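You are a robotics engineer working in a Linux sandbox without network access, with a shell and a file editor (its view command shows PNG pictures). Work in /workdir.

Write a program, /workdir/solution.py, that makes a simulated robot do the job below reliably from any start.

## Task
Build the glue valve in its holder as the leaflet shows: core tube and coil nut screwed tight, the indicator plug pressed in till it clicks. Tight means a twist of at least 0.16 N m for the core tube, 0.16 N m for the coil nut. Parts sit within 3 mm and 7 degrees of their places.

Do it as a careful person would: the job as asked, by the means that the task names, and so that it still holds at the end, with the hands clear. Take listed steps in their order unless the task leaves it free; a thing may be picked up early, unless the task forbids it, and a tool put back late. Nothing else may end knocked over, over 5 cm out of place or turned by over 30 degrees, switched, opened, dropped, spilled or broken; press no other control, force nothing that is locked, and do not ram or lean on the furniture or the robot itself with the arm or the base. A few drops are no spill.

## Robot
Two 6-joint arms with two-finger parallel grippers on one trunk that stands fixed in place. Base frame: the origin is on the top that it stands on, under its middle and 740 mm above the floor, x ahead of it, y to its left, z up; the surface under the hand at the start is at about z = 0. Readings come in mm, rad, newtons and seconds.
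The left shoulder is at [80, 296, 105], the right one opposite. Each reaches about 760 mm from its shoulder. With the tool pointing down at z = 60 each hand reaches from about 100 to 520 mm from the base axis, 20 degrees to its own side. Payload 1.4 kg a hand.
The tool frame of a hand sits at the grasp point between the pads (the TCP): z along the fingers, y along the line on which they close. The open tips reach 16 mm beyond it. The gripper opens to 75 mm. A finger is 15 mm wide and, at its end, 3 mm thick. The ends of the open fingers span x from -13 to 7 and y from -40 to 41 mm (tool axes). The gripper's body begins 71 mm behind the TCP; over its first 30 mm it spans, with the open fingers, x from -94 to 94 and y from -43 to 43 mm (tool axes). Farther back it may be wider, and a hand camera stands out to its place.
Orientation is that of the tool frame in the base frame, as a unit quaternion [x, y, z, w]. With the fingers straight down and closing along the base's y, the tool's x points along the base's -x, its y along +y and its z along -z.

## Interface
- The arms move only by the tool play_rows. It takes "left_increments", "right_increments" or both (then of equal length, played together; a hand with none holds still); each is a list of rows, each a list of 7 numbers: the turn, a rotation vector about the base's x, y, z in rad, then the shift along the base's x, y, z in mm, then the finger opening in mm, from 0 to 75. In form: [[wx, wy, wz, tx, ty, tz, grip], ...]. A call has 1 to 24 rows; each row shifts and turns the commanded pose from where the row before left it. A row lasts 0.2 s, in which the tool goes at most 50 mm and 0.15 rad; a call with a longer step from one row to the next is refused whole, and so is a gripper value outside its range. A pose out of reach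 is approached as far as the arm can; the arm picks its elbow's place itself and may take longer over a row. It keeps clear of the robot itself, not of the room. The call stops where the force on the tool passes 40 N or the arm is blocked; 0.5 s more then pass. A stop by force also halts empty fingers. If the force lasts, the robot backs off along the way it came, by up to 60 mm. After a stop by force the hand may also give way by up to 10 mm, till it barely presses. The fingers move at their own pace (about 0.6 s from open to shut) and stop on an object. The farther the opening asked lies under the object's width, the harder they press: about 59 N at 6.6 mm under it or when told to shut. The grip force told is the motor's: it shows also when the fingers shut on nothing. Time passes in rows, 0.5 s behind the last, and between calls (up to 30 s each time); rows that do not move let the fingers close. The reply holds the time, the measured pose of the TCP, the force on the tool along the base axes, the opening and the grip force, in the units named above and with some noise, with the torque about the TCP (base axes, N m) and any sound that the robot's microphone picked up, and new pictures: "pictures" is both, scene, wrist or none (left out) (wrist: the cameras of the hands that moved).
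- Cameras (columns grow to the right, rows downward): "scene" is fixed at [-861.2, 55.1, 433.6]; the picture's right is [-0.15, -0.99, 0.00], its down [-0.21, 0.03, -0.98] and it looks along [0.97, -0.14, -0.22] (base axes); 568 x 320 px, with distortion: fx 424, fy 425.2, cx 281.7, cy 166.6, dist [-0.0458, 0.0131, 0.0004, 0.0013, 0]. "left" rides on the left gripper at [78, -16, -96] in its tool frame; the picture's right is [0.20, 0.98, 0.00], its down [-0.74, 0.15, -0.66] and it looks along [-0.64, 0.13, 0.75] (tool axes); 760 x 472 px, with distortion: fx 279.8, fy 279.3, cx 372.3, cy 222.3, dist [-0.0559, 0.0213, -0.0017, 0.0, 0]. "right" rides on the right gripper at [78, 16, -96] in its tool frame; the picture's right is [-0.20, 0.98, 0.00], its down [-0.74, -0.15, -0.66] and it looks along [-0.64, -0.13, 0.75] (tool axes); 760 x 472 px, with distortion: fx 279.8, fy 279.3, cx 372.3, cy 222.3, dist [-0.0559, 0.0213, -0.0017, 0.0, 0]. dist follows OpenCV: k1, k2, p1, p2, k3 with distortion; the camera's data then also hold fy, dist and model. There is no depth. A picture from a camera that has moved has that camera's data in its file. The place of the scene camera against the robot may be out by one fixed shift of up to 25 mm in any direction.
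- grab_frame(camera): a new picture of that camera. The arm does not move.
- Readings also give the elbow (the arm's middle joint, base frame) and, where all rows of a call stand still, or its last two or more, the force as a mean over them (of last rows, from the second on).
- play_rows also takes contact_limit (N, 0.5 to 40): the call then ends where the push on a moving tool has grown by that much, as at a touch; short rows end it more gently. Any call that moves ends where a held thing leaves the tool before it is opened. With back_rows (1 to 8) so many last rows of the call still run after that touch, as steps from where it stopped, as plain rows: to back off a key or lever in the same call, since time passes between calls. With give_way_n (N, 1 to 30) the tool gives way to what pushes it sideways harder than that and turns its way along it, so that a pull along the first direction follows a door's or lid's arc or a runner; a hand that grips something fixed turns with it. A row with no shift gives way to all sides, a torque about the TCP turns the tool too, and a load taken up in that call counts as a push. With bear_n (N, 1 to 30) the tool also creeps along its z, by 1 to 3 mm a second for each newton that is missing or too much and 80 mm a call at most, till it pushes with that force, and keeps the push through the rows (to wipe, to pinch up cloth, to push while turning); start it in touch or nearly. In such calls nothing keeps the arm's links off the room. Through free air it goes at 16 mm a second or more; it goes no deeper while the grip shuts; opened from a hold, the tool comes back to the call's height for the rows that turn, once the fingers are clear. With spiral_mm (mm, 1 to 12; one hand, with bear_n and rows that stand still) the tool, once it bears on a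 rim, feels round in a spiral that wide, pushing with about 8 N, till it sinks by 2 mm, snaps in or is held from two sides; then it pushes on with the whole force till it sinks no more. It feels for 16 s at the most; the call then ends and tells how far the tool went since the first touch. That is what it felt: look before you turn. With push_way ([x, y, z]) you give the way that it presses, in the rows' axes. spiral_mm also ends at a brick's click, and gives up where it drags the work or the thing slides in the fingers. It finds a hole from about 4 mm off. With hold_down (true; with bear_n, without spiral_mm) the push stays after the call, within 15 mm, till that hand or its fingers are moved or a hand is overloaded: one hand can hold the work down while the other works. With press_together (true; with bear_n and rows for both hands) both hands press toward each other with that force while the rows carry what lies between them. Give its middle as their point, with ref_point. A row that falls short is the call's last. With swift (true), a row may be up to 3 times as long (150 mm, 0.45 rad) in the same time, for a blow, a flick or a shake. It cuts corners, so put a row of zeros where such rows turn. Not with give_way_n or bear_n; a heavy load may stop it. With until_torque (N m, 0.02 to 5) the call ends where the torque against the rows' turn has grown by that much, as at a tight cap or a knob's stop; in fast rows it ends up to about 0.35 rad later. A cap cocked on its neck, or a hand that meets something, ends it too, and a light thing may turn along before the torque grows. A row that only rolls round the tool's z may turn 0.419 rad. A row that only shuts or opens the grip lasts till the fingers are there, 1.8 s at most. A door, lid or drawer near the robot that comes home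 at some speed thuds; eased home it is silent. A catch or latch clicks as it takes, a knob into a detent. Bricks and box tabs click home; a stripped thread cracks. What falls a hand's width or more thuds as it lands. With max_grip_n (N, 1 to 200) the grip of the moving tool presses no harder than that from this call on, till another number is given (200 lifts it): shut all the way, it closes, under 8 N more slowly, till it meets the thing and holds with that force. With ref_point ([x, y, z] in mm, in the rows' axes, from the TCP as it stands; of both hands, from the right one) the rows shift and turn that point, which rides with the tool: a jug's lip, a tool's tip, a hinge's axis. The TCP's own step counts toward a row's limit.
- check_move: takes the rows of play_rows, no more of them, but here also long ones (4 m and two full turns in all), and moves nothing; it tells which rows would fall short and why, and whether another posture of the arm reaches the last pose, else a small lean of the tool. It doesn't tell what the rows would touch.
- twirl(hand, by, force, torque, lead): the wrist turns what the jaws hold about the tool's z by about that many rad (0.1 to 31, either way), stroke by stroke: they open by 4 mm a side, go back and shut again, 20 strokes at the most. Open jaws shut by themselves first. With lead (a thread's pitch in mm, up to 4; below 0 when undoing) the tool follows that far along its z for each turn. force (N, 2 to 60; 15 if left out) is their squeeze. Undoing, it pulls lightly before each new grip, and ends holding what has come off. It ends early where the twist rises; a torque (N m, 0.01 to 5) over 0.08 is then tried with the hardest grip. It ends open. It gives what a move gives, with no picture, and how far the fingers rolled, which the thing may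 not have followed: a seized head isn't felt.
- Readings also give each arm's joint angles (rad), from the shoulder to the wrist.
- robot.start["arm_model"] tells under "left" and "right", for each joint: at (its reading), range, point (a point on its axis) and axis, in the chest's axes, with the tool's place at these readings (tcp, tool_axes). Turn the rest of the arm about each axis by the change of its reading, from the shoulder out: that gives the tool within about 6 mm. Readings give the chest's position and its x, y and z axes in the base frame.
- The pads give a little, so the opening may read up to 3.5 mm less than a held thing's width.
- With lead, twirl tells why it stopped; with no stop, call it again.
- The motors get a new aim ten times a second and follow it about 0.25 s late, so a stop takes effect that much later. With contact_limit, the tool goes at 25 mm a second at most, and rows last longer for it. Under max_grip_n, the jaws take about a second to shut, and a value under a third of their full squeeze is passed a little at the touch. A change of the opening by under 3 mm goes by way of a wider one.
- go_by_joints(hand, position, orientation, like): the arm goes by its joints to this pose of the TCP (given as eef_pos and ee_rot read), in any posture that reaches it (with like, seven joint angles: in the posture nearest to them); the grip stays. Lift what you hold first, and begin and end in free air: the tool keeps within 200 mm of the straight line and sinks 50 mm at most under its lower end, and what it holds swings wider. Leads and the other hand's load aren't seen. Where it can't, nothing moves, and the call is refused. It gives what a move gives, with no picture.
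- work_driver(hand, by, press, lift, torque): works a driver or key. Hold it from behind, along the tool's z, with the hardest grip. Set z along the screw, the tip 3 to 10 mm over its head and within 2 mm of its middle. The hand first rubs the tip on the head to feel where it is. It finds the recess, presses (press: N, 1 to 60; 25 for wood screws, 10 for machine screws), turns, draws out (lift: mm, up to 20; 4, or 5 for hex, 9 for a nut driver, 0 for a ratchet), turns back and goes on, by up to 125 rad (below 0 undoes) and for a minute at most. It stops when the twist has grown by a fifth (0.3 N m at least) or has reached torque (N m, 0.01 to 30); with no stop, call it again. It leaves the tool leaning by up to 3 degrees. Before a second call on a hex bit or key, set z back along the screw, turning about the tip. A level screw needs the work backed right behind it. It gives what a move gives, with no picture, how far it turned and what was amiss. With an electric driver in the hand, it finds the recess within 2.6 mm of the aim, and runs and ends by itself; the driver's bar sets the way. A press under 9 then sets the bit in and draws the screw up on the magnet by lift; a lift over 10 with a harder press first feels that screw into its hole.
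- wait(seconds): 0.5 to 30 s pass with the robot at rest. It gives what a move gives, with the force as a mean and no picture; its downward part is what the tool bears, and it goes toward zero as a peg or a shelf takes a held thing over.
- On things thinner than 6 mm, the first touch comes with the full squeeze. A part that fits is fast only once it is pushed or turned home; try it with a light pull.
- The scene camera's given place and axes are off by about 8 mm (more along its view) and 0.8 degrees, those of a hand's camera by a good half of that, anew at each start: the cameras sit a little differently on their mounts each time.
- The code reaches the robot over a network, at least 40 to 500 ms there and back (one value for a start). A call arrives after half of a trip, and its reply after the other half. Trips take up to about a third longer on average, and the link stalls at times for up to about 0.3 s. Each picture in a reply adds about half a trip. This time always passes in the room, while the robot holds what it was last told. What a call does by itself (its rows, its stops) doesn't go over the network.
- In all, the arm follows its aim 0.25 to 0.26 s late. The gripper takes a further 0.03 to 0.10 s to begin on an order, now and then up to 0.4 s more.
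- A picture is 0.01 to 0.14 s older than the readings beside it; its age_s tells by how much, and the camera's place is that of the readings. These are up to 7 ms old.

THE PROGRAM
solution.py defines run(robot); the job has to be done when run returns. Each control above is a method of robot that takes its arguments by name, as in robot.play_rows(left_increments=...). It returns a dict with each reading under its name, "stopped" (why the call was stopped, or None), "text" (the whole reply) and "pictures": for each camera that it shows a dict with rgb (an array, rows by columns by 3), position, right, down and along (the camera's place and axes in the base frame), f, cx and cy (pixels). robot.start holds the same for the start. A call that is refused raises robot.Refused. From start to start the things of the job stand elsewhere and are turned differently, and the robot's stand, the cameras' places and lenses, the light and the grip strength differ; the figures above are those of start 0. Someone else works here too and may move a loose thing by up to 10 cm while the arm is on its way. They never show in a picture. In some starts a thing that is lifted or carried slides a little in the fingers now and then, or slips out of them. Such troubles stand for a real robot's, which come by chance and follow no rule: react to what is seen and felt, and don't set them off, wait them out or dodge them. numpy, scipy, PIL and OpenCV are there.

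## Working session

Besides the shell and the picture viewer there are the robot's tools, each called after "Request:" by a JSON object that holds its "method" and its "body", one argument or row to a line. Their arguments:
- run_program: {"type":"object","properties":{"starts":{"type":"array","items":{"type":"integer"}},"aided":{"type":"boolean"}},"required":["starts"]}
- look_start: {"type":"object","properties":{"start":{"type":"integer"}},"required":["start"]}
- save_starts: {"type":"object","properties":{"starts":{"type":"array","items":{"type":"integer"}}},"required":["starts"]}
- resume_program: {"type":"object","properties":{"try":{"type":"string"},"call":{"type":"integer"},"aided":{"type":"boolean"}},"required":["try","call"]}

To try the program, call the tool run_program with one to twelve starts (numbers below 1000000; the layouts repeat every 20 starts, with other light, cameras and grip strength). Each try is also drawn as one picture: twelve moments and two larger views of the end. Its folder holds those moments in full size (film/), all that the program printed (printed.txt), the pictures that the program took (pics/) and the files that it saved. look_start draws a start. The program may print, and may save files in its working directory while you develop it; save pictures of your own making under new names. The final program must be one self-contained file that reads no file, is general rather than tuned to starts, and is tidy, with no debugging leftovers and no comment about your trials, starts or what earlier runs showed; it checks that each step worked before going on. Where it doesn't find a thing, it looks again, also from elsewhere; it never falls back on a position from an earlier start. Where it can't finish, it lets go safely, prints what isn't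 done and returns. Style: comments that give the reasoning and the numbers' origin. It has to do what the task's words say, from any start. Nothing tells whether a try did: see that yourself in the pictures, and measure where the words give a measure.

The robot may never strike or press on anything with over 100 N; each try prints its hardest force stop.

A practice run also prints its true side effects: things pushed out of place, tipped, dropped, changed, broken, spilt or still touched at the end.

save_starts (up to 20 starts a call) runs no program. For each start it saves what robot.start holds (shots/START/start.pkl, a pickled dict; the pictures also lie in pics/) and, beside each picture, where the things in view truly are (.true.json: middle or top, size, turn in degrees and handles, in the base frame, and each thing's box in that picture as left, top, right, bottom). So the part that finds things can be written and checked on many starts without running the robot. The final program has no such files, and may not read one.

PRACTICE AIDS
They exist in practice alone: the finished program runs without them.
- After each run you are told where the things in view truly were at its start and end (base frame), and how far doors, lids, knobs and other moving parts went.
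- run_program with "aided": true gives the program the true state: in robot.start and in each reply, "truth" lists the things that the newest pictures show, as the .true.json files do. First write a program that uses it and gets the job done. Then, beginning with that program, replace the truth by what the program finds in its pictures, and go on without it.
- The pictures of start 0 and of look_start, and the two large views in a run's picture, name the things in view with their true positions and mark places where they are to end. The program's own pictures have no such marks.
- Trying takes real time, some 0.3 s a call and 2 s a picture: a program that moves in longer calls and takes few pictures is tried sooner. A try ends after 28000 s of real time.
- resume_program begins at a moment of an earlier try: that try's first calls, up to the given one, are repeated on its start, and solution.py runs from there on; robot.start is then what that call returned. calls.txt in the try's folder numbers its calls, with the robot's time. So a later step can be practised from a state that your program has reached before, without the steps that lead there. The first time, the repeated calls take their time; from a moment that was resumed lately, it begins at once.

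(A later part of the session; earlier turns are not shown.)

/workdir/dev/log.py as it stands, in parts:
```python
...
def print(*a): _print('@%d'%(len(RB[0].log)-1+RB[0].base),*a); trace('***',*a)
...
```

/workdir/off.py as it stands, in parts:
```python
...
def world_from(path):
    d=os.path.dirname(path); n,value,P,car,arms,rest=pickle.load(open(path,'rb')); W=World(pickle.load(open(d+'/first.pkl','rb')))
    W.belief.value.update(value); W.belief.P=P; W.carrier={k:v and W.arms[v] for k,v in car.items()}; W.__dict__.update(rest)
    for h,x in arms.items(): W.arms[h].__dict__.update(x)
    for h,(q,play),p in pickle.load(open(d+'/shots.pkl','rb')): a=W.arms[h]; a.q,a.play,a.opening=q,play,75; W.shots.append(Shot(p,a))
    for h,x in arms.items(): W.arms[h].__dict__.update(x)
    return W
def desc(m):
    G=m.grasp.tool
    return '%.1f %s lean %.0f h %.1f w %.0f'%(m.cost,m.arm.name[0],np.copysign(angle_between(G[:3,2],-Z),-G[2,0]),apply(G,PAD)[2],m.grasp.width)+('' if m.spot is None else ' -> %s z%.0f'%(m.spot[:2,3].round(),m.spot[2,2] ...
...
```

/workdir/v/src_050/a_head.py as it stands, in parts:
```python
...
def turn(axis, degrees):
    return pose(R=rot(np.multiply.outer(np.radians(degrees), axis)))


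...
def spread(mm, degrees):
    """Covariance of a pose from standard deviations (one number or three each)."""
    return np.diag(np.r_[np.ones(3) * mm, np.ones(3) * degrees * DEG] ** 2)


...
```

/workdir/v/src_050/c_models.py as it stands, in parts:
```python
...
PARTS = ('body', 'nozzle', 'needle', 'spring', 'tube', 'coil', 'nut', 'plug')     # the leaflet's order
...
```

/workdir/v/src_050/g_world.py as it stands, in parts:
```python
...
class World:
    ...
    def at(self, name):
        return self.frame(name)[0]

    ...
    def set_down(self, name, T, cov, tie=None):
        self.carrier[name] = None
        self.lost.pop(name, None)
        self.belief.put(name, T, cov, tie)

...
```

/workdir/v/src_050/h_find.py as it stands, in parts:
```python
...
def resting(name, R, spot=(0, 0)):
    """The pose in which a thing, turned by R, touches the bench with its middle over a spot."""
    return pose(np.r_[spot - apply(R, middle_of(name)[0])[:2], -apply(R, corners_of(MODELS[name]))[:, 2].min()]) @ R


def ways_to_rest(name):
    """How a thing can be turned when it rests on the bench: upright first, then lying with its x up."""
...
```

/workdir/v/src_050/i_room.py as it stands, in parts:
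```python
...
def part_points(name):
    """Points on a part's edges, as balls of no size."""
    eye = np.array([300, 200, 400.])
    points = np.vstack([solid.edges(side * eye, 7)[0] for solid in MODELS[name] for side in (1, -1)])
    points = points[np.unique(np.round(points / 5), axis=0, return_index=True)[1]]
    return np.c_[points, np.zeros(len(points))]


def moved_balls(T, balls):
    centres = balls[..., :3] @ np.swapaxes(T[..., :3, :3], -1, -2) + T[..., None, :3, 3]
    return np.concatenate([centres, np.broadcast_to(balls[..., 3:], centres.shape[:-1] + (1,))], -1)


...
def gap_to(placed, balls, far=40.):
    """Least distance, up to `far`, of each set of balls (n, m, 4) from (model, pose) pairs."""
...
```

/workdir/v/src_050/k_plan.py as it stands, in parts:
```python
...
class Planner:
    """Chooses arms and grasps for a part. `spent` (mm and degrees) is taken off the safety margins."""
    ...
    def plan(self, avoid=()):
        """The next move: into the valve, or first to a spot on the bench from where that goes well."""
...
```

Request:
{"method": "run_program", "body": {
  "starts": [100,103,106,109,110,172,115,116,118,119]
}}

```text
start 100: the program ran to its end; ended at 1678 s after 840 calls; force stops 0; side effects: none; picture: runs/050_start100/film.png
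truly, at the start (base frame, mm): valve body middle [449.0, -271.0, 18.0], turned -141.0 degrees; brass nozzle middle [158.0, -116.0, 17.0], turned -11.0 degrees; armature needle middle [200.0, -204.0, 6.0], turned 168.0 degrees; return spring middle [196.0, -29.0, 33.0], turned -32.0 degrees; round coil middle [623.0, -324.0, 18.0], turned -17.0 degrees; core tube middle [265.0, -112.0, 33.0], turned -31.0 degrees; coil nut middle [377.0, 3.0, 8.0], turned 53.0 degrees; indicator plug middle [234.0, -53.0, 39.0], turned -32.0 degrees; shim carton middle [304.0, 375.0, 26.0], turned -45.0 degrees; valve parts block middle [177.0, -18.0, 15.0], turned -32.0 degrees; leaflet middle [568.0, 45.0, 133.0], turned -45.0 degrees
truly, at the end (base frame, mm): valve body middle [390.0, -143.0, 44.0], turned -46.0 degrees; round coil middle [376.0, -129.0, 84.0], turned -46.0 degrees; core tube middle [385.0, -138.0, 85.0], turned -53.0 degrees; coil nut middle [385.0, -138.0, 111.0], turned 37.0 degrees; indicator plug middle [362.0, -115.0, 101.0], turned -45.0 degrees; shim carton middle [304.0, 375.0, 26.0], turned -45.0 degrees; valve parts block middle [178.0, -18.0, 15.0], turned -32.0 degrees; leaflet middle [568.0, 45.0, 133.0], turned -45.0 degrees
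The tube is tight: 0.50 N m.
The nut is tight: 0.28 N m.
The valve is built.

start 103: the program ran to its end; ended at 378 s after 154 calls; force stops 0; side effects: none; picture: runs/050_start103/film.png
truly, at the start (base frame, mm): valve body middle [147.0, -14.0, 18.0], turned -95.0 degrees; brass nozzle middle [429.0, 301.0, 17.0], turned 76.0 degrees; armature needle middle [196.0, 200.0, 6.0], turned -93.0 degrees; return spring middle [349.0, 156.0, 33.0], turned -68.0 degrees; round coil middle [246.0, -193.0, 18.0], turned -158.0 degrees; core tube middle [420.0, -169.0, 33.0], turned -98.0 degrees; coil nut middle [309.0, -132.0, 8.0], turned -156.0 degrees; indicator plug middle [366.0, 115.0, 39.0], turned -68.0 degrees; valve parts block middle [341.0, 176.0, 15.0], turned -68.0 degrees; grease tub middle [630.0, -350.0, 37.0], turned -90.0 degrees; shim carton middle [630.0, 400.0, 26.0], turned -90.0 degrees; leaflet middle [569.0, -34.0, 133.0], turned -90.0 degrees; clogged element middle [315.0, -660.0, 32.0], turned -90.0 degrees
truly, at the end (base frame, mm): valve body middle [325.0, -27.0, 44.0], turned -90.0 degrees; brass nozzle middle [391.0, 303.0, 17.0], turned 97.0 degrees; return spring middle [349.0, 156.0, 33.0], turned -68.0 degrees; core tube middle [420.0, -169.0, 33.0], turned -98.0 degrees; indicator plug middle [366.0, 115.0, 39.0], turned -68.0 degrees; clogged element middle [315.0, -660.0, 32.0], turned -90.0 degrees; valve parts block middle [341.0, 176.0, 15.0], turned -68.0 degrees
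nozzle: the left arm stopped: the nozzle slipped out
nozzle: neither hand can bring the nozzle into the valve
nozzle: neither hand can bring the nozzle into the valve
nozzle: neither hand can bring the nozzle into the valve
nozzle: neither hand can bring the nozzle into the valve
nozzle: neither hand can bring the nozzle into the valve
nozzle: neither hand can bring the nozzle into the valve
nozzle: neither hand can bring the nozzle into the valve
nozzle: neither hand can bring the nozzle into the valve
nozzle: neither hand can bring the nozzle into the valve
nozzle: neither hand can bring the nozzle into the valve
nozzle: neither hand can bring the nozzle into the valve
Not done: nozzle, needle, spring, tube, coil, nut, plug (the nozzle is not in place)

start 106: the program ran to its end; ended at 1333 s after 818 calls; force stops 0; side effects: none; picture: runs/050_start106/film.png
truly, at the start (base frame, mm): valve body middle [173.0, 39.0, 18.0], turned -73.0 degrees; brass nozzle middle [375.0, 27.0, 17.0], turned 2.0 degrees; armature needle middle [458.0, -165.0, 11.0], turned 67.0 degrees; return spring middle [283.0, 75.0, 33.0], turned -33.0 degrees; round coil middle [450.0, -386.0, 18.0], turned -156.0 degrees; core tube middle [223.0, -165.0, 33.0], turned 152.0 degrees; coil nut middle [304.0, -65.0, 8.0], turned 9.0 degrees; indicator plug middle [320.0, 50.0, 39.0], turned -33.0 degrees; shim carton middle [304.0, 375.0, 26.0], turned -45.0 degrees; valve parts block middle [265.0, 87.0, 15.0], turned -33.0 degrees; leaflet middle [546.0, 57.0, 133.0], turned -46.0 degrees
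truly, at the end (base frame, mm): valve body middle [390.0, -143.0, 44.0], turned -46.0 degrees; armature needle middle [386.0, -138.0, 62.0], turned -173.0 degrees; return spring middle [386.0, -138.0, 87.0], turned -11.0 degrees; round coil middle [376.0, -128.0, 84.0], turned -45.0 degrees; core tube middle [385.0, -138.0, 85.0], turned -147.0 degrees; coil nut middle [385.0, -138.0, 111.0], turned -2.0 degrees; indicator plug middle [362.0, -115.0, 101.0], turned 135.0 degrees; shim carton middle [304.0, 375.0, 26.0], turned -45.0 degrees; valve parts block middle [265.0, 87.0, 15.0], turned -33.0 degrees; leaflet middle [546.0, 57.0, 133.0], turned -46.0 degrees
needle: neither hand can take the needle where it is
The tube is tight: 0.31 N m.
The nut is tight: 0.29 N m.
The valve is built.

start 109: the program ran to its end; ended at 1678 s after 955 calls; force stops 0; side effects: none; picture: runs/050_start109/film.png
truly, at the start (base frame, mm): valve body middle [548.0, 134.0, 18.0], turned 138.0 degrees; brass nozzle middle [347.0, -65.0, 17.0], turned -90.0 degrees; armature needle middle [430.0, -114.0, 8.0], turned 65.0 degrees; return spring middle [412.0, -6.0, 33.0], turned -81.0 degrees; round coil middle [457.0, -232.0, 18.0], turned -86.0 degrees; core tube middle [290.0, -235.0, 33.0], turned 51.0 degrees; coil nut middle [314.0, -2.0, 8.0], turned 46.0 degrees; indicator plug middle [418.0, -50.0, 39.0], turned -81.0 degrees; leaflet middle [607.0, -225.0, 133.0], turned -86.0 degrees; valve parts block middle [408.0, 15.0, 15.0], turned -81.0 degrees; shim carton middle [680.0, 250.0, 26.0], turned -90.0 degrees; grease tub middle [680.0, -500.0, 37.0], turned -90.0 degrees
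truly, at the end (base frame, mm): valve body middle [375.0, -177.0, 44.0], turned -91.0 degrees; round coil middle [375.0, -157.0, 84.0], turned -91.0 degrees; core tube middle [375.0, -170.0, 85.0], turned 25.0 degrees; coil nut middle [375.0, -170.0, 111.0], turned 49.0 degrees; indicator plug middle [375.0, -137.0, 101.0], turned -91.0 degrees; exchange valve middle [295.0, 720.0, 23.0], turned -90.0 degrees; clogged element middle [365.0, -810.0, 32.0], turned -90.0 degrees; brown mailer right inner wall middle [210.0, 868.0, 2.0], turned to 0.0 degrees (shut 90.0, open 0.0)
truly, parts that move: brown mailer right inner wall turns from 90 (shut) to 0 (open) degrees: 0 at the start, 0 to 0 on the way, 0 at the end
The tube is tight: 0.40 N m.
The nut is tight: 0.26 N m.
The valve is built.

start 110: the program ran to its end; ended at 1775 s after 979 calls; force stops 0; side effects: none; picture: runs/050_start110/film.png
truly, at the start (base frame, mm): valve body middle [193.0, 139.0, 18.0], turned -89.0 degrees; brass nozzle middle [384.0, 81.0, 15.0], turned 133.0 degrees; armature needle middle [260.0, 59.0, 6.0], turned 123.0 degrees; return spring middle [435.0, 222.0, 33.0], turned -115.0 degrees; round coil middle [316.0, -286.0, 18.0], turned 32.0 degrees; coil nut middle [250.0, 114.0, 8.0], turned -102.0 degrees; indicator plug middle [416.0, 182.0, 39.0], turned -115.0 degrees; valve parts block middle [444.0, 242.0, 15.0], turned -115.0 degrees; grease tub middle [680.0, -300.0, 37.0], turned -90.0 degrees; clogged element middle [365.0, -610.0, 32.0], turned -90.0 degrees; shim carton middle [680.0, 450.0, 26.0], turned -90.0 degrees; leaflet middle [624.0, 29.0, 133.0], turned -92.0 degrees
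truly, at the end (base frame, mm): valve body middle [375.0, 23.0, 44.0], turned -91.0 degrees; round coil middle [375.0, 43.0, 84.0], turned -90.0 degrees; core tube middle [375.0, 30.0, 85.0], turned 124.0 degrees; coil nut middle [375.0, 30.0, 111.0], turned 58.0 degrees; indicator plug middle [375.0, 63.0, 101.0], turned 89.0 degrees; clogged element middle [365.0, -610.0, 32.0], turned -90.0 degrees; valve parts block middle [445.0, 242.0, 15.0], turned -115.0 degrees; filter cover middle [345.0, -810.0, 89.0], turned -90.0 degrees
nozzle: neither hand can take the nozzle where it is
The tube is tight: 0.37 N m.
The nut is tight: 0.26 N m.
The valve is built.

start 172: the program ran to its end; ended at 1666 s after 949 calls; force stops 0; side effects: none; picture: runs/050_start172/film.png
truly, at the start (base frame, mm): valve body middle [255.0, -168.0, 18.0], turned 26.0 degrees; brass nozzle middle [210.0, -15.0, 17.0], turned 115.0 degrees; armature needle middle [143.0, 248.0, 6.0], turned -58.0 degrees; return spring middle [241.0, 82.0, 33.0], turned -25.0 degrees; round coil middle [488.0, -172.0, 18.0], turned -136.0 degrees; core tube middle [189.0, -64.0, 33.0], turned 34.0 degrees; coil nut middle [258.0, -340.0, 8.0], turned 151.0 degrees; indicator plug middle [281.0, 64.0, 39.0], turned -25.0 degrees; shim carton middle [233.0, 445.0, 26.0], turned -45.0 degrees; valve parts block middle [222.0, 91.0, 15.0], turned -25.0 degrees; leaflet middle [498.0, 116.0, 133.0], turned -45.0 degrees; grease tub middle [764.0, -85.0, 37.0], turned -45.0 degrees; clogged element middle [760.0, -527.0, 32.0], turned -45.0 degrees
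truly, at the end (base frame, mm): valve body middle [320.0, -72.0, 44.0], turned -46.0 degrees; round coil middle [305.0, -58.0, 84.0], turned -45.0 degrees; core tube middle [315.0, -67.0, 85.0], turned 9.0 degrees; coil nut middle [315.0, -67.0, 111.0], turned 110.0 degrees; indicator plug middle [291.0, -44.0, 101.0], turned -46.0 degrees; shim carton middle [233.0, 445.0, 26.0], turned -45.0 degrees; valve parts block middle [222.0, 91.0, 15.0], turned -25.0 degrees; leaflet middle [498.0, 116.0, 133.0], turned -45.0 degrees
needle: the needle is not seen where it was
needle: the left arm stopped: stopped in row 10 (left hand): the held thing left the tool; the commanded pose is now the measured one
needle: the needle is not seen where it was
The tube is tight: 0.46 N m.
The nut is tight: 0.28 N m.
The valve is built.

start 115: the program ran to its end; ended at 2128 s after 1044 calls; force stops 0; side effects: none; picture: runs/050_start115/film.png
truly, at the start (base frame, mm): valve body middle [473.0, 92.0, 18.0], turned -57.0 degrees; brass nozzle middle [485.0, 174.0, 17.0], turned -168.0 degrees; return spring middle [394.0, 191.0, 33.0], turned -84.0 degrees; round coil middle [129.0, -122.0, 18.0], turned -160.0 degrees; core tube middle [398.0, -227.0, 33.0], turned -77.0 degrees; coil nut middle [476.0, -55.0, 8.0], turned 17.0 degrees; indicator plug middle [398.0, 148.0, 39.0], turned -84.0 degrees; valve parts block middle [391.0, 213.0, 15.0], turned -84.0 degrees; grease tub middle [680.0, -300.0, 37.0], turned -90.0 degrees; clogged element middle [365.0, -610.0, 32.0], turned -90.0 degrees; shim carton middle [680.0, 450.0, 26.0], turned -90.0 degrees; leaflet middle [626.0, -3.0, 133.0], turned -92.0 degrees
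truly, at the end (base frame, mm): valve body middle [375.0, 23.0, 44.0], turned -91.0 degrees; round coil middle [375.0, 43.0, 84.0], turned -89.0 degrees; core tube middle [375.0, 30.0, 85.0], turned -85.0 degrees; coil nut middle [375.0, 30.0, 111.0], turned -12.0 degrees; indicator plug middle [375.0, 63.0, 101.0], turned -91.0 degrees; clogged element middle [365.0, -610.0, 32.0], turned -90.0 degrees; valve parts block middle [391.0, 213.0, 15.0], turned -84.0 degrees; filter cover middle [345.0, -810.0, 89.0], turned -90.0 degrees
body: the body is not seen where it was
The tube is tight: 0.38 N m.
The nut is tight: 0.26 N m.
The valve is built.

start 116: the program ran to its end; ended at 527 s after 203 calls; force stops 0; side effects: none; picture: runs/050_start116/film.png
truly, at the start (base frame, mm): valve body middle [437.0, -12.0, 18.0], turned 34.0 degrees; brass nozzle middle [210.0, 220.0, 17.0], turned 152.0 degrees; armature needle middle [375.0, -85.0, 6.0], turned 179.0 degrees; return spring middle [389.0, 223.0, 33.0], turned -72.0 degrees; round coil middle [174.0, -147.0, 18.0], turned 169.0 degrees; core tube middle [322.0, -77.0, 33.0], turned -43.0 degrees; coil nut middle [250.0, 134.0, 8.0], turned -86.0 degrees; indicator plug middle [403.0, 181.0, 39.0], turned -72.0 degrees; valve parts block middle [383.0, 244.0, 15.0], turned -72.0 degrees; grease tub middle [630.0, -300.0, 37.0], turned -90.0 degrees; shim carton middle [630.0, 450.0, 26.0], turned -90.0 degrees; leaflet middle [584.0, 30.0, 133.0], turned -90.0 degrees; clogged element middle [315.0, -610.0, 32.0], turned -90.0 degrees
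truly, at the end (base frame, mm): valve body middle [325.0, 23.0, 44.0], turned -89.0 degrees; brass nozzle middle [251.0, 206.0, 17.0], turned -10.0 degrees; armature needle middle [375.0, -85.0, 6.0], turned 179.0 degrees; return spring middle [389.0, 223.0, 33.0], turned -72.0 degrees; core tube middle [322.0, -77.0, 33.0], turned -43.0 degrees; coil nut middle [250.0, 134.0, 8.0], turned -86.0 degrees; indicator plug middle [403.0, 181.0, 39.0], turned -72.0 degrees; valve parts block middle [383.0, 244.0, 15.0], turned -72.0 degrees
nozzle: the left arm stopped: the nozzle slipped out
nozzle: neither hand can bring the nozzle into the valve
nozzle: neither hand can bring the nozzle into the valve
nozzle: neither hand can bring the nozzle into the valve
nozzle: neither hand can bring the nozzle into the valve
nozzle: neither hand can bring the nozzle into the valve
nozzle: neither hand can bring the nozzle into the valve
nozzle: neither hand can bring the nozzle into the valve
nozzle: neither hand can bring the nozzle into the valve
nozzle: neither hand can bring the nozzle into the valve
nozzle: neither hand can bring the nozzle into the valve
nozzle: neither hand can bring the nozzle into the valve
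Not done: nozzle, needle, spring, tube, coil, nut, plug (the nozzle is not in place)

start 118: the program ran to its end; ended at 1757 s after 923 calls; force stops 0; side effects: none; picture: runs/050_start118/film.png
truly, at the start (base frame, mm): valve body middle [264.0, 373.0, 18.0], turned 178.0 degrees; brass nozzle middle [343.0, 267.0, 17.0], turned 86.0 degrees; armature needle middle [408.0, -2.0, 6.0], turned 31.0 degrees; return spring middle [391.0, 371.0, 33.0], turned -76.0 degrees; round coil middle [537.0, -117.0, 18.0], turned -43.0 degrees; core tube middle [243.0, 178.0, 33.0], turned 84.0 degrees; coil nut middle [218.0, 102.0, 8.0], turned -107.0 degrees; indicator plug middle [401.0, 329.0, 39.0], turned -76.0 degrees; valve parts block middle [385.0, 393.0, 15.0], turned -76.0 degrees; clogged element middle [365.0, -510.0, 32.0], turned -90.0 degrees; leaflet middle [601.0, 162.0, 133.0], turned -89.0 degrees; grease tub middle [680.0, -200.0, 37.0], turned -90.0 degrees
truly, at the end (base frame, mm): valve body middle [375.0, 123.0, 44.0], turned -91.0 degrees; round coil middle [375.0, 144.0, 84.0], turned -91.0 degrees; core tube middle [375.0, 130.0, 85.0], turned 91.0 degrees; coil nut middle [375.0, 130.0, 111.0], turned -164.0 degrees; indicator plug middle [376.0, 163.0, 101.0], turned 88.0 degrees; clogged element middle [365.0, -510.0, 32.0], turned -90.0 degrees; valve parts block middle [385.0, 393.0, 15.0], turned -76.0 degrees; filter cover middle [345.0, -710.0, 89.0], turned -90.0 degrees
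The tube is tight: 0.42 N m.
The nut is tight: 0.28 N m.
The valve is built.

start 119: the program ran to its end; ended at 1547 s after 972 calls; force stops 0; side effects: none; picture: runs/050_start119/film.png
truly, at the start (base frame, mm): valve body middle [323.0, 172.0, 18.0], turned -7.0 degrees; armature needle middle [366.0, 354.0, 6.0], turned 158.0 degrees; return spring middle [460.0, 205.0, 33.0], turned -68.0 degrees; round coil middle [350.0, -128.0, 18.0], turned -93.0 degrees; core tube middle [203.0, 135.0, 33.0], turned 150.0 degrees; coil nut middle [289.0, 118.0, 8.0], turned -161.0 degrees; indicator plug middle [476.0, 164.0, 39.0], turned -68.0 degrees; valve parts block middle [451.0, 225.0, 15.0], turned -68.0 degrees; grease tub middle [680.0, -300.0, 37.0], turned -90.0 degrees; clogged element middle [365.0, -610.0, 32.0], turned -90.0 degrees; shim carton middle [680.0, 450.0, 26.0], turned -90.0 degrees; leaflet middle [624.0, 27.0, 133.0], turned -91.0 degrees
truly, at the end (base frame, mm): valve body middle [375.0, 23.0, 44.0], turned -91.0 degrees; round coil middle [375.0, 43.0, 84.0], turned -91.0 degrees; core tube middle [375.0, 30.0, 85.0], turned -25.0 degrees; coil nut middle [375.0, 30.0, 111.0], turned 165.0 degrees; indicator plug middle [375.0, 63.0, 101.0], turned -92.0 degrees; clogged element middle [365.0, -610.0, 32.0], turned -90.0 degrees; filter cover middle [345.0, -810.0, 89.0], turned -90.0 degrees; valve parts block middle [451.0, 225.0, 15.0], turned -68.0 degrees
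The tube is tight: 0.46 N m.
The nut is tight: 0.25 N m.
The valve is built.
```

```bash
cd /workdir; ls runs/050_start103 runs/050_start103/pics | tail -40 | tr '\n' ' '; echo; ls runs/050_start116/pics | tail -30 | tr '\n' ' '; tail -42 runs/050_start103/calls.txt | tr '\n' ';'; cat mont.py; cat runs/050_start103/pics/$(ls runs/050_start103/pics | tail -2 | head -1)
```

```text
090_right.json 090_right.png 094_right.json 094_right.png 096_right.json 096_right.png 101_right.json 101_right.png 109_left.json 109_left.png 113_left.json 113_left.png 118_left.json 118_left.png 121_left.json 121_left.png 130_left.json 130_left.png 135_left.json 135_left.png 140_left.json 140_left.png 145_left.json 145_left.png 150_left.json 150_left.png 155_left.json 155_left.png 160_left.json 160_left.png 164_left.json 164_left.png 169_left.json 169_left.png 174_left.json 174_left.png 179_left.json 179_left.png 183_left.json 183_left.png 
172_left.json 172_left.png 176_left.json 176_left.png 178_left.json 178_left.png 187_left.json 187_left.png 193_left.json 193_left.png 197_left.json 197_left.png 202_left.json 202_left.png 207_left.json 207_left.png 212_left.json 212_left.png 216_left.json 216_left.png 221_left.json 221_left.png 225_left.json 225_left.png 230_left.json 230_left.png 235_left.json 235_left.png 239_left.json 239_left.png 113 228.3 s play_rows;114 232.6 s play_rows;115 233.5 s go_by_joints;116 234.3 s play_rows;117 242.1 s play_rows;118 247.2 s play_rows;119 248.1 s go_by_joints;120 248.9 s play_rows;121 256.9 s play_rows;122 262.0 s play_rows;123 262.9 s go_by_joints;124 263.7 s play_rows;125 271.4 s play_rows;126 276.5 s play_rows;127 277.4 s go_by_joints;128 278.2 s play_rows;129 285.8 s play_rows;130 290.9 s play_rows;131 291.8 s go_by_joints;132 292.6 s play_rows;133 301.0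 s play_rows;134 306.1 s play_rows;135 306.9 s go_by_joints;136 307.8 s play_rows;137 315.8 s play_rows;138 320.9 s play_rows;139 321.7 s go_by_joints;140 322.6 s play_rows;141 330.6 s play_rows;142 335.8 s play_rows;143 336.7 s go_by_joints;144 337.5 s play_rows;145 345.0 s play_rows;146 350.1 s play_rows;147 350.9 s go_by_joints;148 351.8 s play_rows;149 359.3 s play_rows;150 364.4 s play_rows;151 365.2 s go_by_joints;152 366.1 s play_rows;153 376.6 s play_rows;154 377.5 s go_by_joints;import sys,cv2,numpy as np
def mont(ims,cols,out,w=None):
    ims=[cv2.imread(i) if isinstance(i,str) else i for i in ims]
    if w: ims=[cv2.resize(i,(w,int(i.shape[0]*w/i.shape[1])),interpolation=cv2.INTER_AREA if w<i.shape[1] else cv2.INTER_CUBIC) for i in ims]
    H=max(i.shape[0] for i in ims);W=max(i.shape[1] for i in ims)
    rows=(len(ims)+cols-1)//cols
    M=np.zeros((rows*H,cols*W,3),np.uint8)
    for k,i in enumerate(ims):
        M[k//cols*H:k//cols*H+i.shape[0],k%cols*W:k%cols*W+i.shape[1]]=i
    cv2.imwrite(out,M)
if __name__=='__main__':
    mont(sys.argv[4:],int(sys.argv[2]),sys.argv[1],int(sys.argv[3]) or None)
{"position": [196.7, 241.1, 135.9], "right": [-0.446, 0.8841, -0.1394], "down": [0.1902, 0.2458, 0.9505], "along": [0.8746, 0.3974, -0.2777], "f": 279.8, "cx": 372.3, "cy": 222.3, "fy": 279.3, "dist": [-0.0559, 0.0213, -0.0017, 0.0, 0], "model": "radial", "age_s": 0.045}
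```

View /workdir/runs/050_start103/film.png

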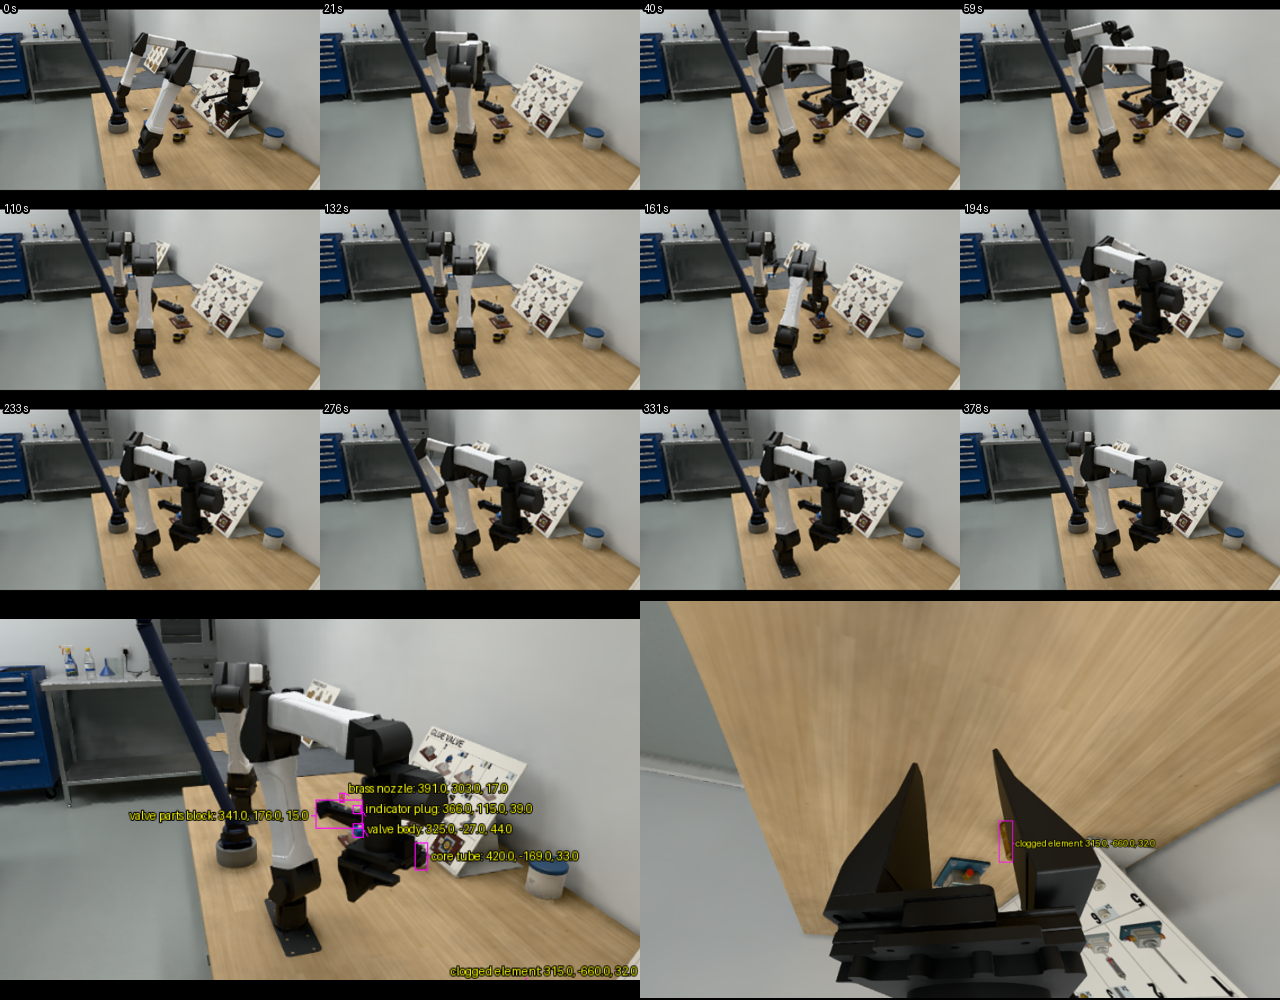

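View /workdir/runs/050_start116/film.png

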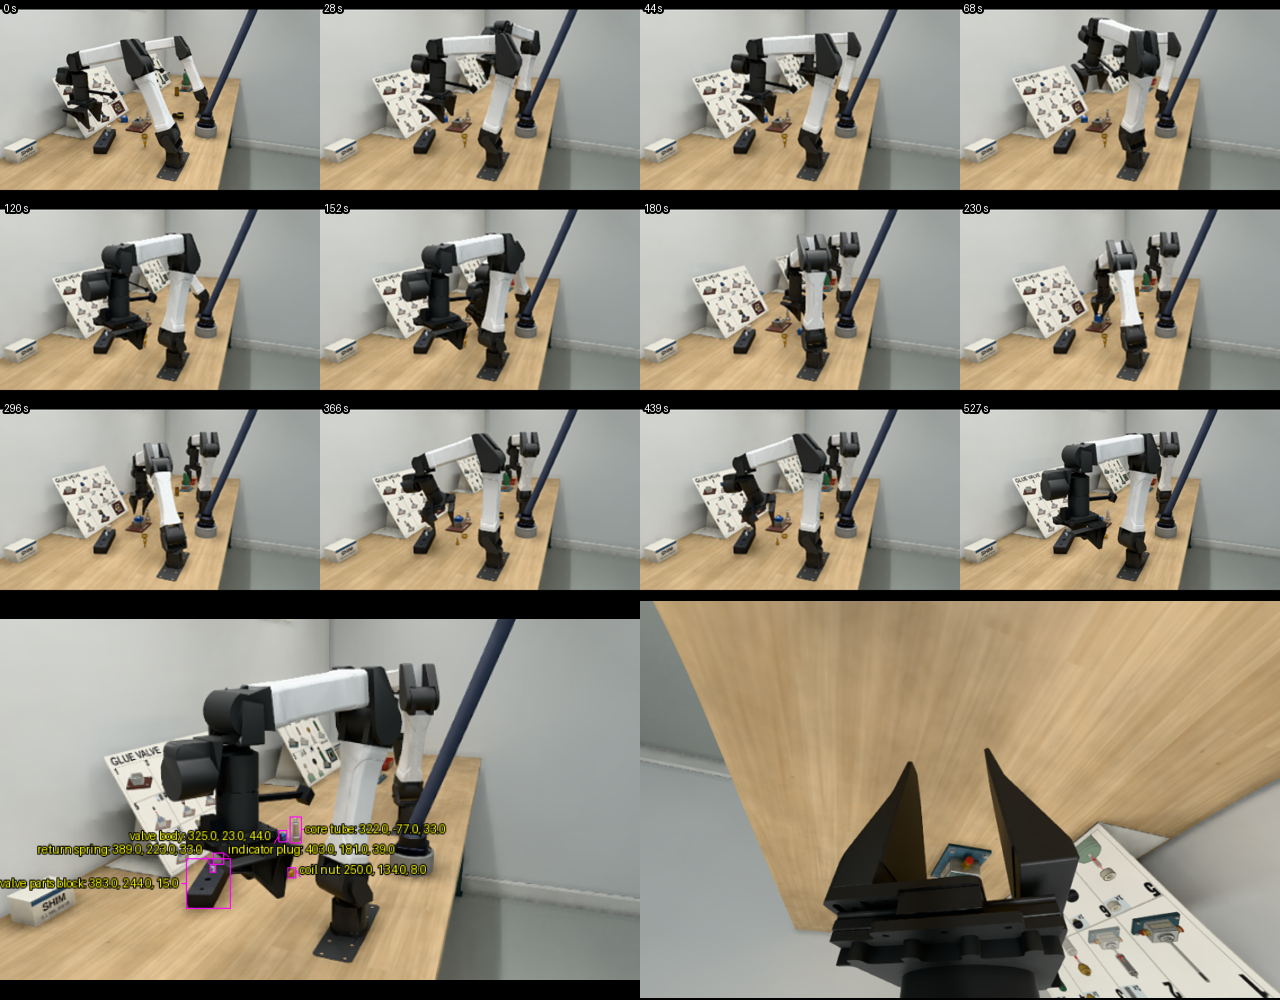

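```bash
cd /workdir; python3 mont.py v/a.png 3 600 runs/050_start103/pics/{121,130,135}_left.png runs/050_start116/pics/{178,193,197}_left.png
```

```text
(no output)
```

View /workdir/v/a.png

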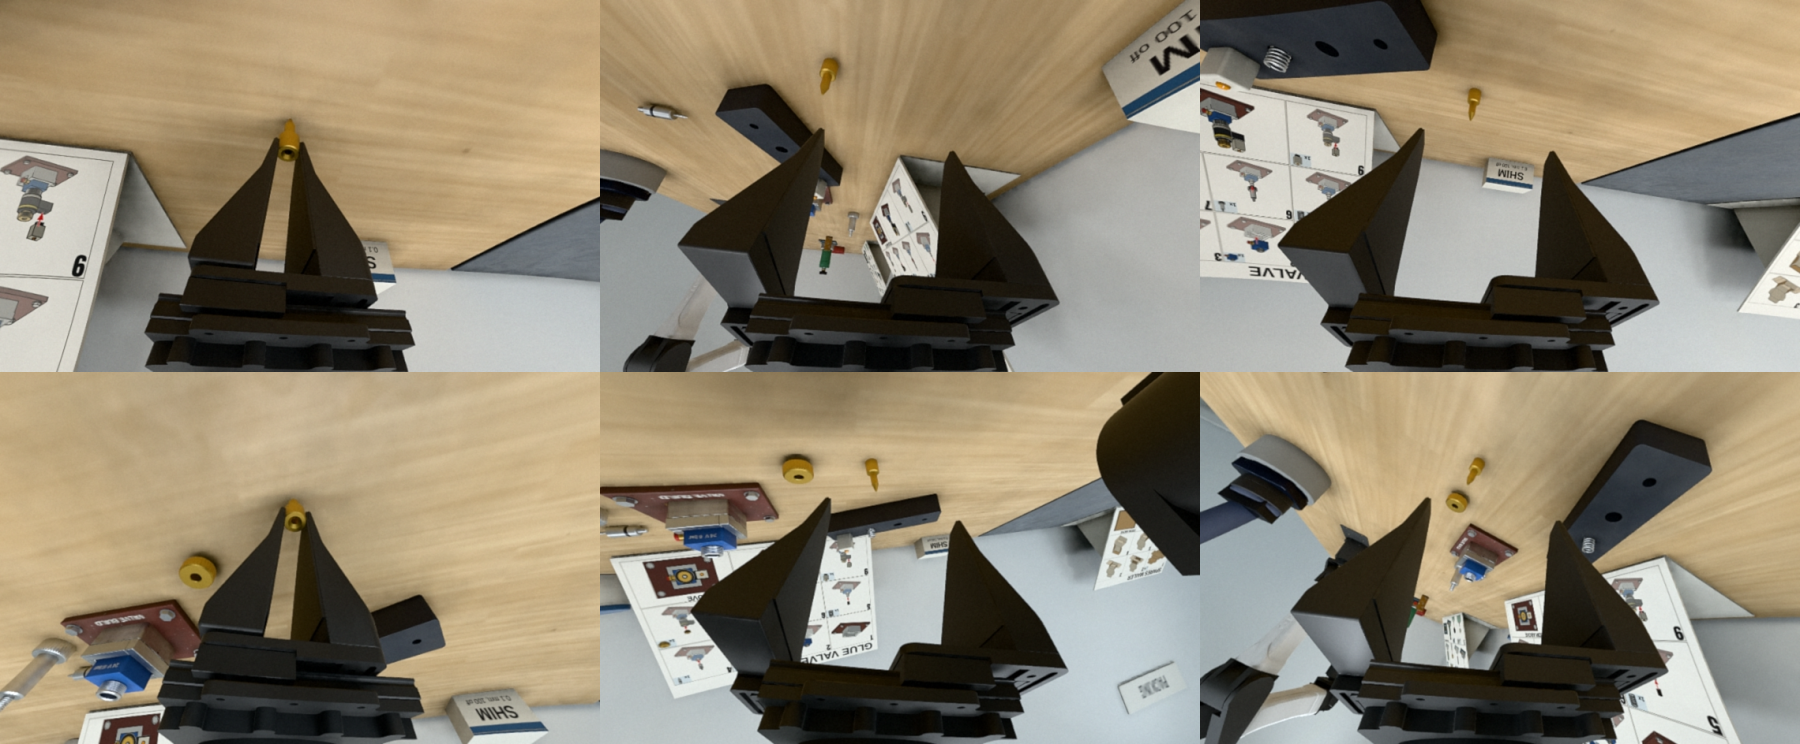

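```bash
cd /workdir; cat > a36.py <<'E'
from off import *
runs=sys.argv[1].split(','); parts=[p for p in PARTS if p[:3] in sys.argv[2].split(',')]; N=int(sys.argv[3]); only=sys.argv[4:] 
rng=np.random.default_rng(1)
for run in runs:
  for name in parts:
    W=world_from(f'runs/{run}/ck_{name}.pkl')
    for i,R in enumerate(ways_to_rest(name)):
        if only and str(i) not in only: continue
        for rep in range(N):
            P=Planner(W,name); h=W.at('holder')[:2,3]
            while True:
                spot=h+rng.uniform(-200,200,2)*[.8,1.4]; T=resting(name,turn(Z,rng.uniform(0,360))@R,spot)
                if spot[0]>150 and gap_to(P.things,moved_balls(T,part_points(name))[None])[0]>15: break
            out=[]; t0=time.time()
            try:
                for k in range(5):
                    W.set_down(name,T,spread(.5,.5)); m=Planner(W,name).plan(); out.append(desc(m))
                    if m.spot is None: break
                    T=m.spot
                else: out.append('LOOP')
            except Trouble as e: out.append('FAIL '+str(e))
            print(run[4:],name,i,spot.round(),' | '.join(out),'%.0fs'%(time.time()-t0),flush=True)
E
(timeout 500 python3 a36.py 047_start65 noz,spr,nut,plu 2 > /tmp/o0 2>&1 &  timeout 500 python3 a36.py 047_start62 bod,tub,coi,nee 2 > /tmp/o1 2>&1; wait); cat /tmp/o0 /tmp/o1 | cut -c1-230
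```

```text
start65 nozzle 0 [430. -21.] 6.2 r lean 8 h 33.2 w 13 8s
start65 nozzle 0 [174. 172.] 4.3 l lean -7 h 33.2 w 13 5s
start65 nozzle 1 [ 254. -160.] 9.7 r lean -52 h 35.3 w 13 2s
start65 nozzle 1 [414.  93.] 10.4 l lean -60 h 35.0 w 13 3s
start65 nozzle 2 [178.  46.] FAIL neither hand can bring the nozzle into the valve 11s
start65 nozzle 2 [185. 109.] FAIL neither hand can bring the nozzle into the valve 12s
start65 spring 0 [ 355. -105.] 4.0 r lean 8 h 15.3 w 12 4s
start65 spring 0 [213. 209.] 3.6 l lean -15 h 15.3 w 12 4s
start65 spring 1 [ 418. -143.] 10.4 r lean 68 h 16.6 w 12 2s
start65 spring 1 [ 227. -205.] 10.0 l lean -60 h 17.1 w 12 2s
start65 spring 2 [441. 241.] FAIL neither hand can bring the spring into the valve 132s
start65 spring 2 [ 253. -246.] FAIL neither hand can bring the spring into the valve 80s
start65 nut 0 [396. 218.] 4.1 l lean -15 h 11.0 w 26 1s
start65 nut 0 [234. 108.] 3.9 l lean -15 h 11.0 w 26 2s
start65 nut 1 [173. 127.] 9.9 l lean -68 h 11.0 w 26 1s
start65 nut 1 [430. 246.] 8.7 l lean 68 h 11.0 w 26 1s
start65 nut 2 [244. 180.] FAIL neither hand can bring the nut into the valve 57s
start65 nut 2 [218. -40.] FAIL neither hand can bring the nut into the valve 55s
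start65 plug 0 [ 387. -150.] 6.0 r lean 15 h 22.0 w 18 0s
start65 plug 0 [ 168. -103.] 4.8 l lean 8 h 22.0 w 18 0s
start65 plug 1 [200. 104.] 12.0 r lean -90 h 22.0 w 18 -> [ 276. -109.] z0 | 7.9 l lean -52 h 22.0 w 18 3s
start65 plug 1 [398. 116.] 13.1 l lean 105 h 22.0 w 18 -> [206. 137.] z0 | 9.2 l lean 68 h 22.0 w 18 2s
start65 plug 2 [ 189. -106.] FAIL neither hand can bring the plug into the valve 2s
start65 plug 2 [ 389. -178.] FAIL neither hand can bring the plug into the valve 2s
start65 plug 3 [ 201. -136.] 13.4 r lean -52 h 28.2 w 22 2s
start65 plug 3 [266. -75.] 13.6 r lean -52 h 28.2 w 22 2s
start65 plug 4 [409.  84.] 33.4 l lean -90 h 17.5 w 35 -> [206. 143.] z0 | 12.6 r lean -52 h 28.2 w 22 4s
start65 plug 4 [ 322. -131.] 16.0 r lean 68 h 27.8 w 22 2s
start62 body 0 [384. 384.] 4.0 l lean 0 h 20.0 w 36 1s
start62 body 0 [485.  81.] 8.2 l lean 23 h 20.0 w 36 -> [223. 228.] z1 | 3.7 l lean -7 h 20.0 w 36 14s
start62 body 1 [229. 274.] 67.7 l lean 90 h 20.0 w 36 -> [216. 253.] z0 | 65.2 r lean -60 h 20.0 w 36 -> [ 411. -144.] z0 | 22.2 r lean 52 h 21.2 w 36 7s
start62 body 1 [326. 294.] 64.3 l lean -83 h 20.0 w 36 -> [ 229. -126.] z0 | 63.6 r lean 90 h 20.0 w 36 -> [ 394. -338.] z0 | 21.7 r lean 52 h 21.2 w 36 7s
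start62 body 2 [285.  -1.] FAIL neither hand can bring the body into the valve 3s
start62 body 2 [309. -58.] FAIL neither hand can bring the body into the valve 3s
start62 body 3 [240. 211.] 20.1 l lean 60 h 33.5 w 20 2s
start62 body 3 [268. 311.] 21.4 l lean 68 h 33.5 w 20 2s
start62 body 4 [ 282. -102.] 66.0 l lean 90 h 33.5 w 20 -> [232.  74.] z0 | 65.9 l lean 90 h 33.5 w 20 -> [370. 291.] z0 | 66.2 l lean 83 h 33.5 w 20 -> [217. -21.] z0 | 65.5 r lean 90 h 33.5 w 20 -> [ 382. -179.] z0 | 65.5 r lean
start62 body 4 [ 308. -144.] 65.8 r lean 90 h 33.5 w 20 -> [ 401. -255.] z0 | 65.6 r lean 90 h 33.5 w 20 -> [ 288. -296.] z0 | 65.6 r lean 90 h 33.5 w 20 -> [218. -20.] z0 | 66.1 r lean 83 h 33.5 w 20 -> [ 249. -162.] z0 | 66.0 r 
start62 needle 0 [290. 210.] 9.0 l lean -52 h 32.1 w 13 2s
start62 needle 0 [229. 229.] 13.3 l lean -97 h 29.7 w 13 -> [244.   6.] z0 | 8.5 l lean -52 h 32.1 w 13 12s
start62 tube 0 [300. 282.] 4.1 l lean -15 h 28.0 w 18 1s
start62 tube 0 [ 487. -113.] 9.2 r lean 38 h 28.0 w 18 1s
start62 tube 1 [274.  62.] 10.3 r lean -60 h 28.0 w 18 0s
start62 tube 1 [223.  -1.] 11.3 r lean -60 h 28.0 w 18 0s
start62 coil 0 [255. 207.] 4.7 l lean 15 h 20.0 w 36 1s
start62 coil 0 [453. 218.] 5.0 l lean 15 h 20.0 w 36 1s
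start62 coil 1 [499. 206.] 9.3 l lean -75 h 20.0 w 36 -> [250. -63.] z0 | 5.4 l lean -52 h 20.0 w 36 7s
start62 coil 1 [245.  -4.] 5.6 l lean -52 h 20.0 w 36 1s
start62 coil 2 [445. -76.] FAIL neither hand can bring the coil into the valve 4s
start62 coil 2 [256. -34.] FAIL neither hand can bring the coil into the valve 4s
start62 coil 3 [383. 292.] 18.5 l lean -45 h 34.5 w 36 -> [225. 328.] z1 | 4.3 l lean -15 h 20.0 w 36 6s
start62 coil 3 [492. -78.] 72.6 r lean 113 h 34.5 w 36 -> [ 329. -108.] z0 | 66.4 r lean 90 h 34.5 w 36 -> [ 345. -137.] z0 | 66.6 r lean 90 h 34.5 w 36 -> [ 361. -129.] z0 | 66.5 r lean 90 h 34.5 w 36 -> [ 426. -261.] z0 | 66.4 r
start62 coil 4 [281.  72.] 20.4 l lean 98 h 34.5 w 36 -> [226. 275.] z0 | 13.4 l lean 68 h 35.3 w 36 9s
start62 coil 4 [491.  71.] 20.5 l lean 105 h 34.5 w 36 -> [184. 202.] z0 | 13.0 l lean 68 h 35.3 w 36 9s
```

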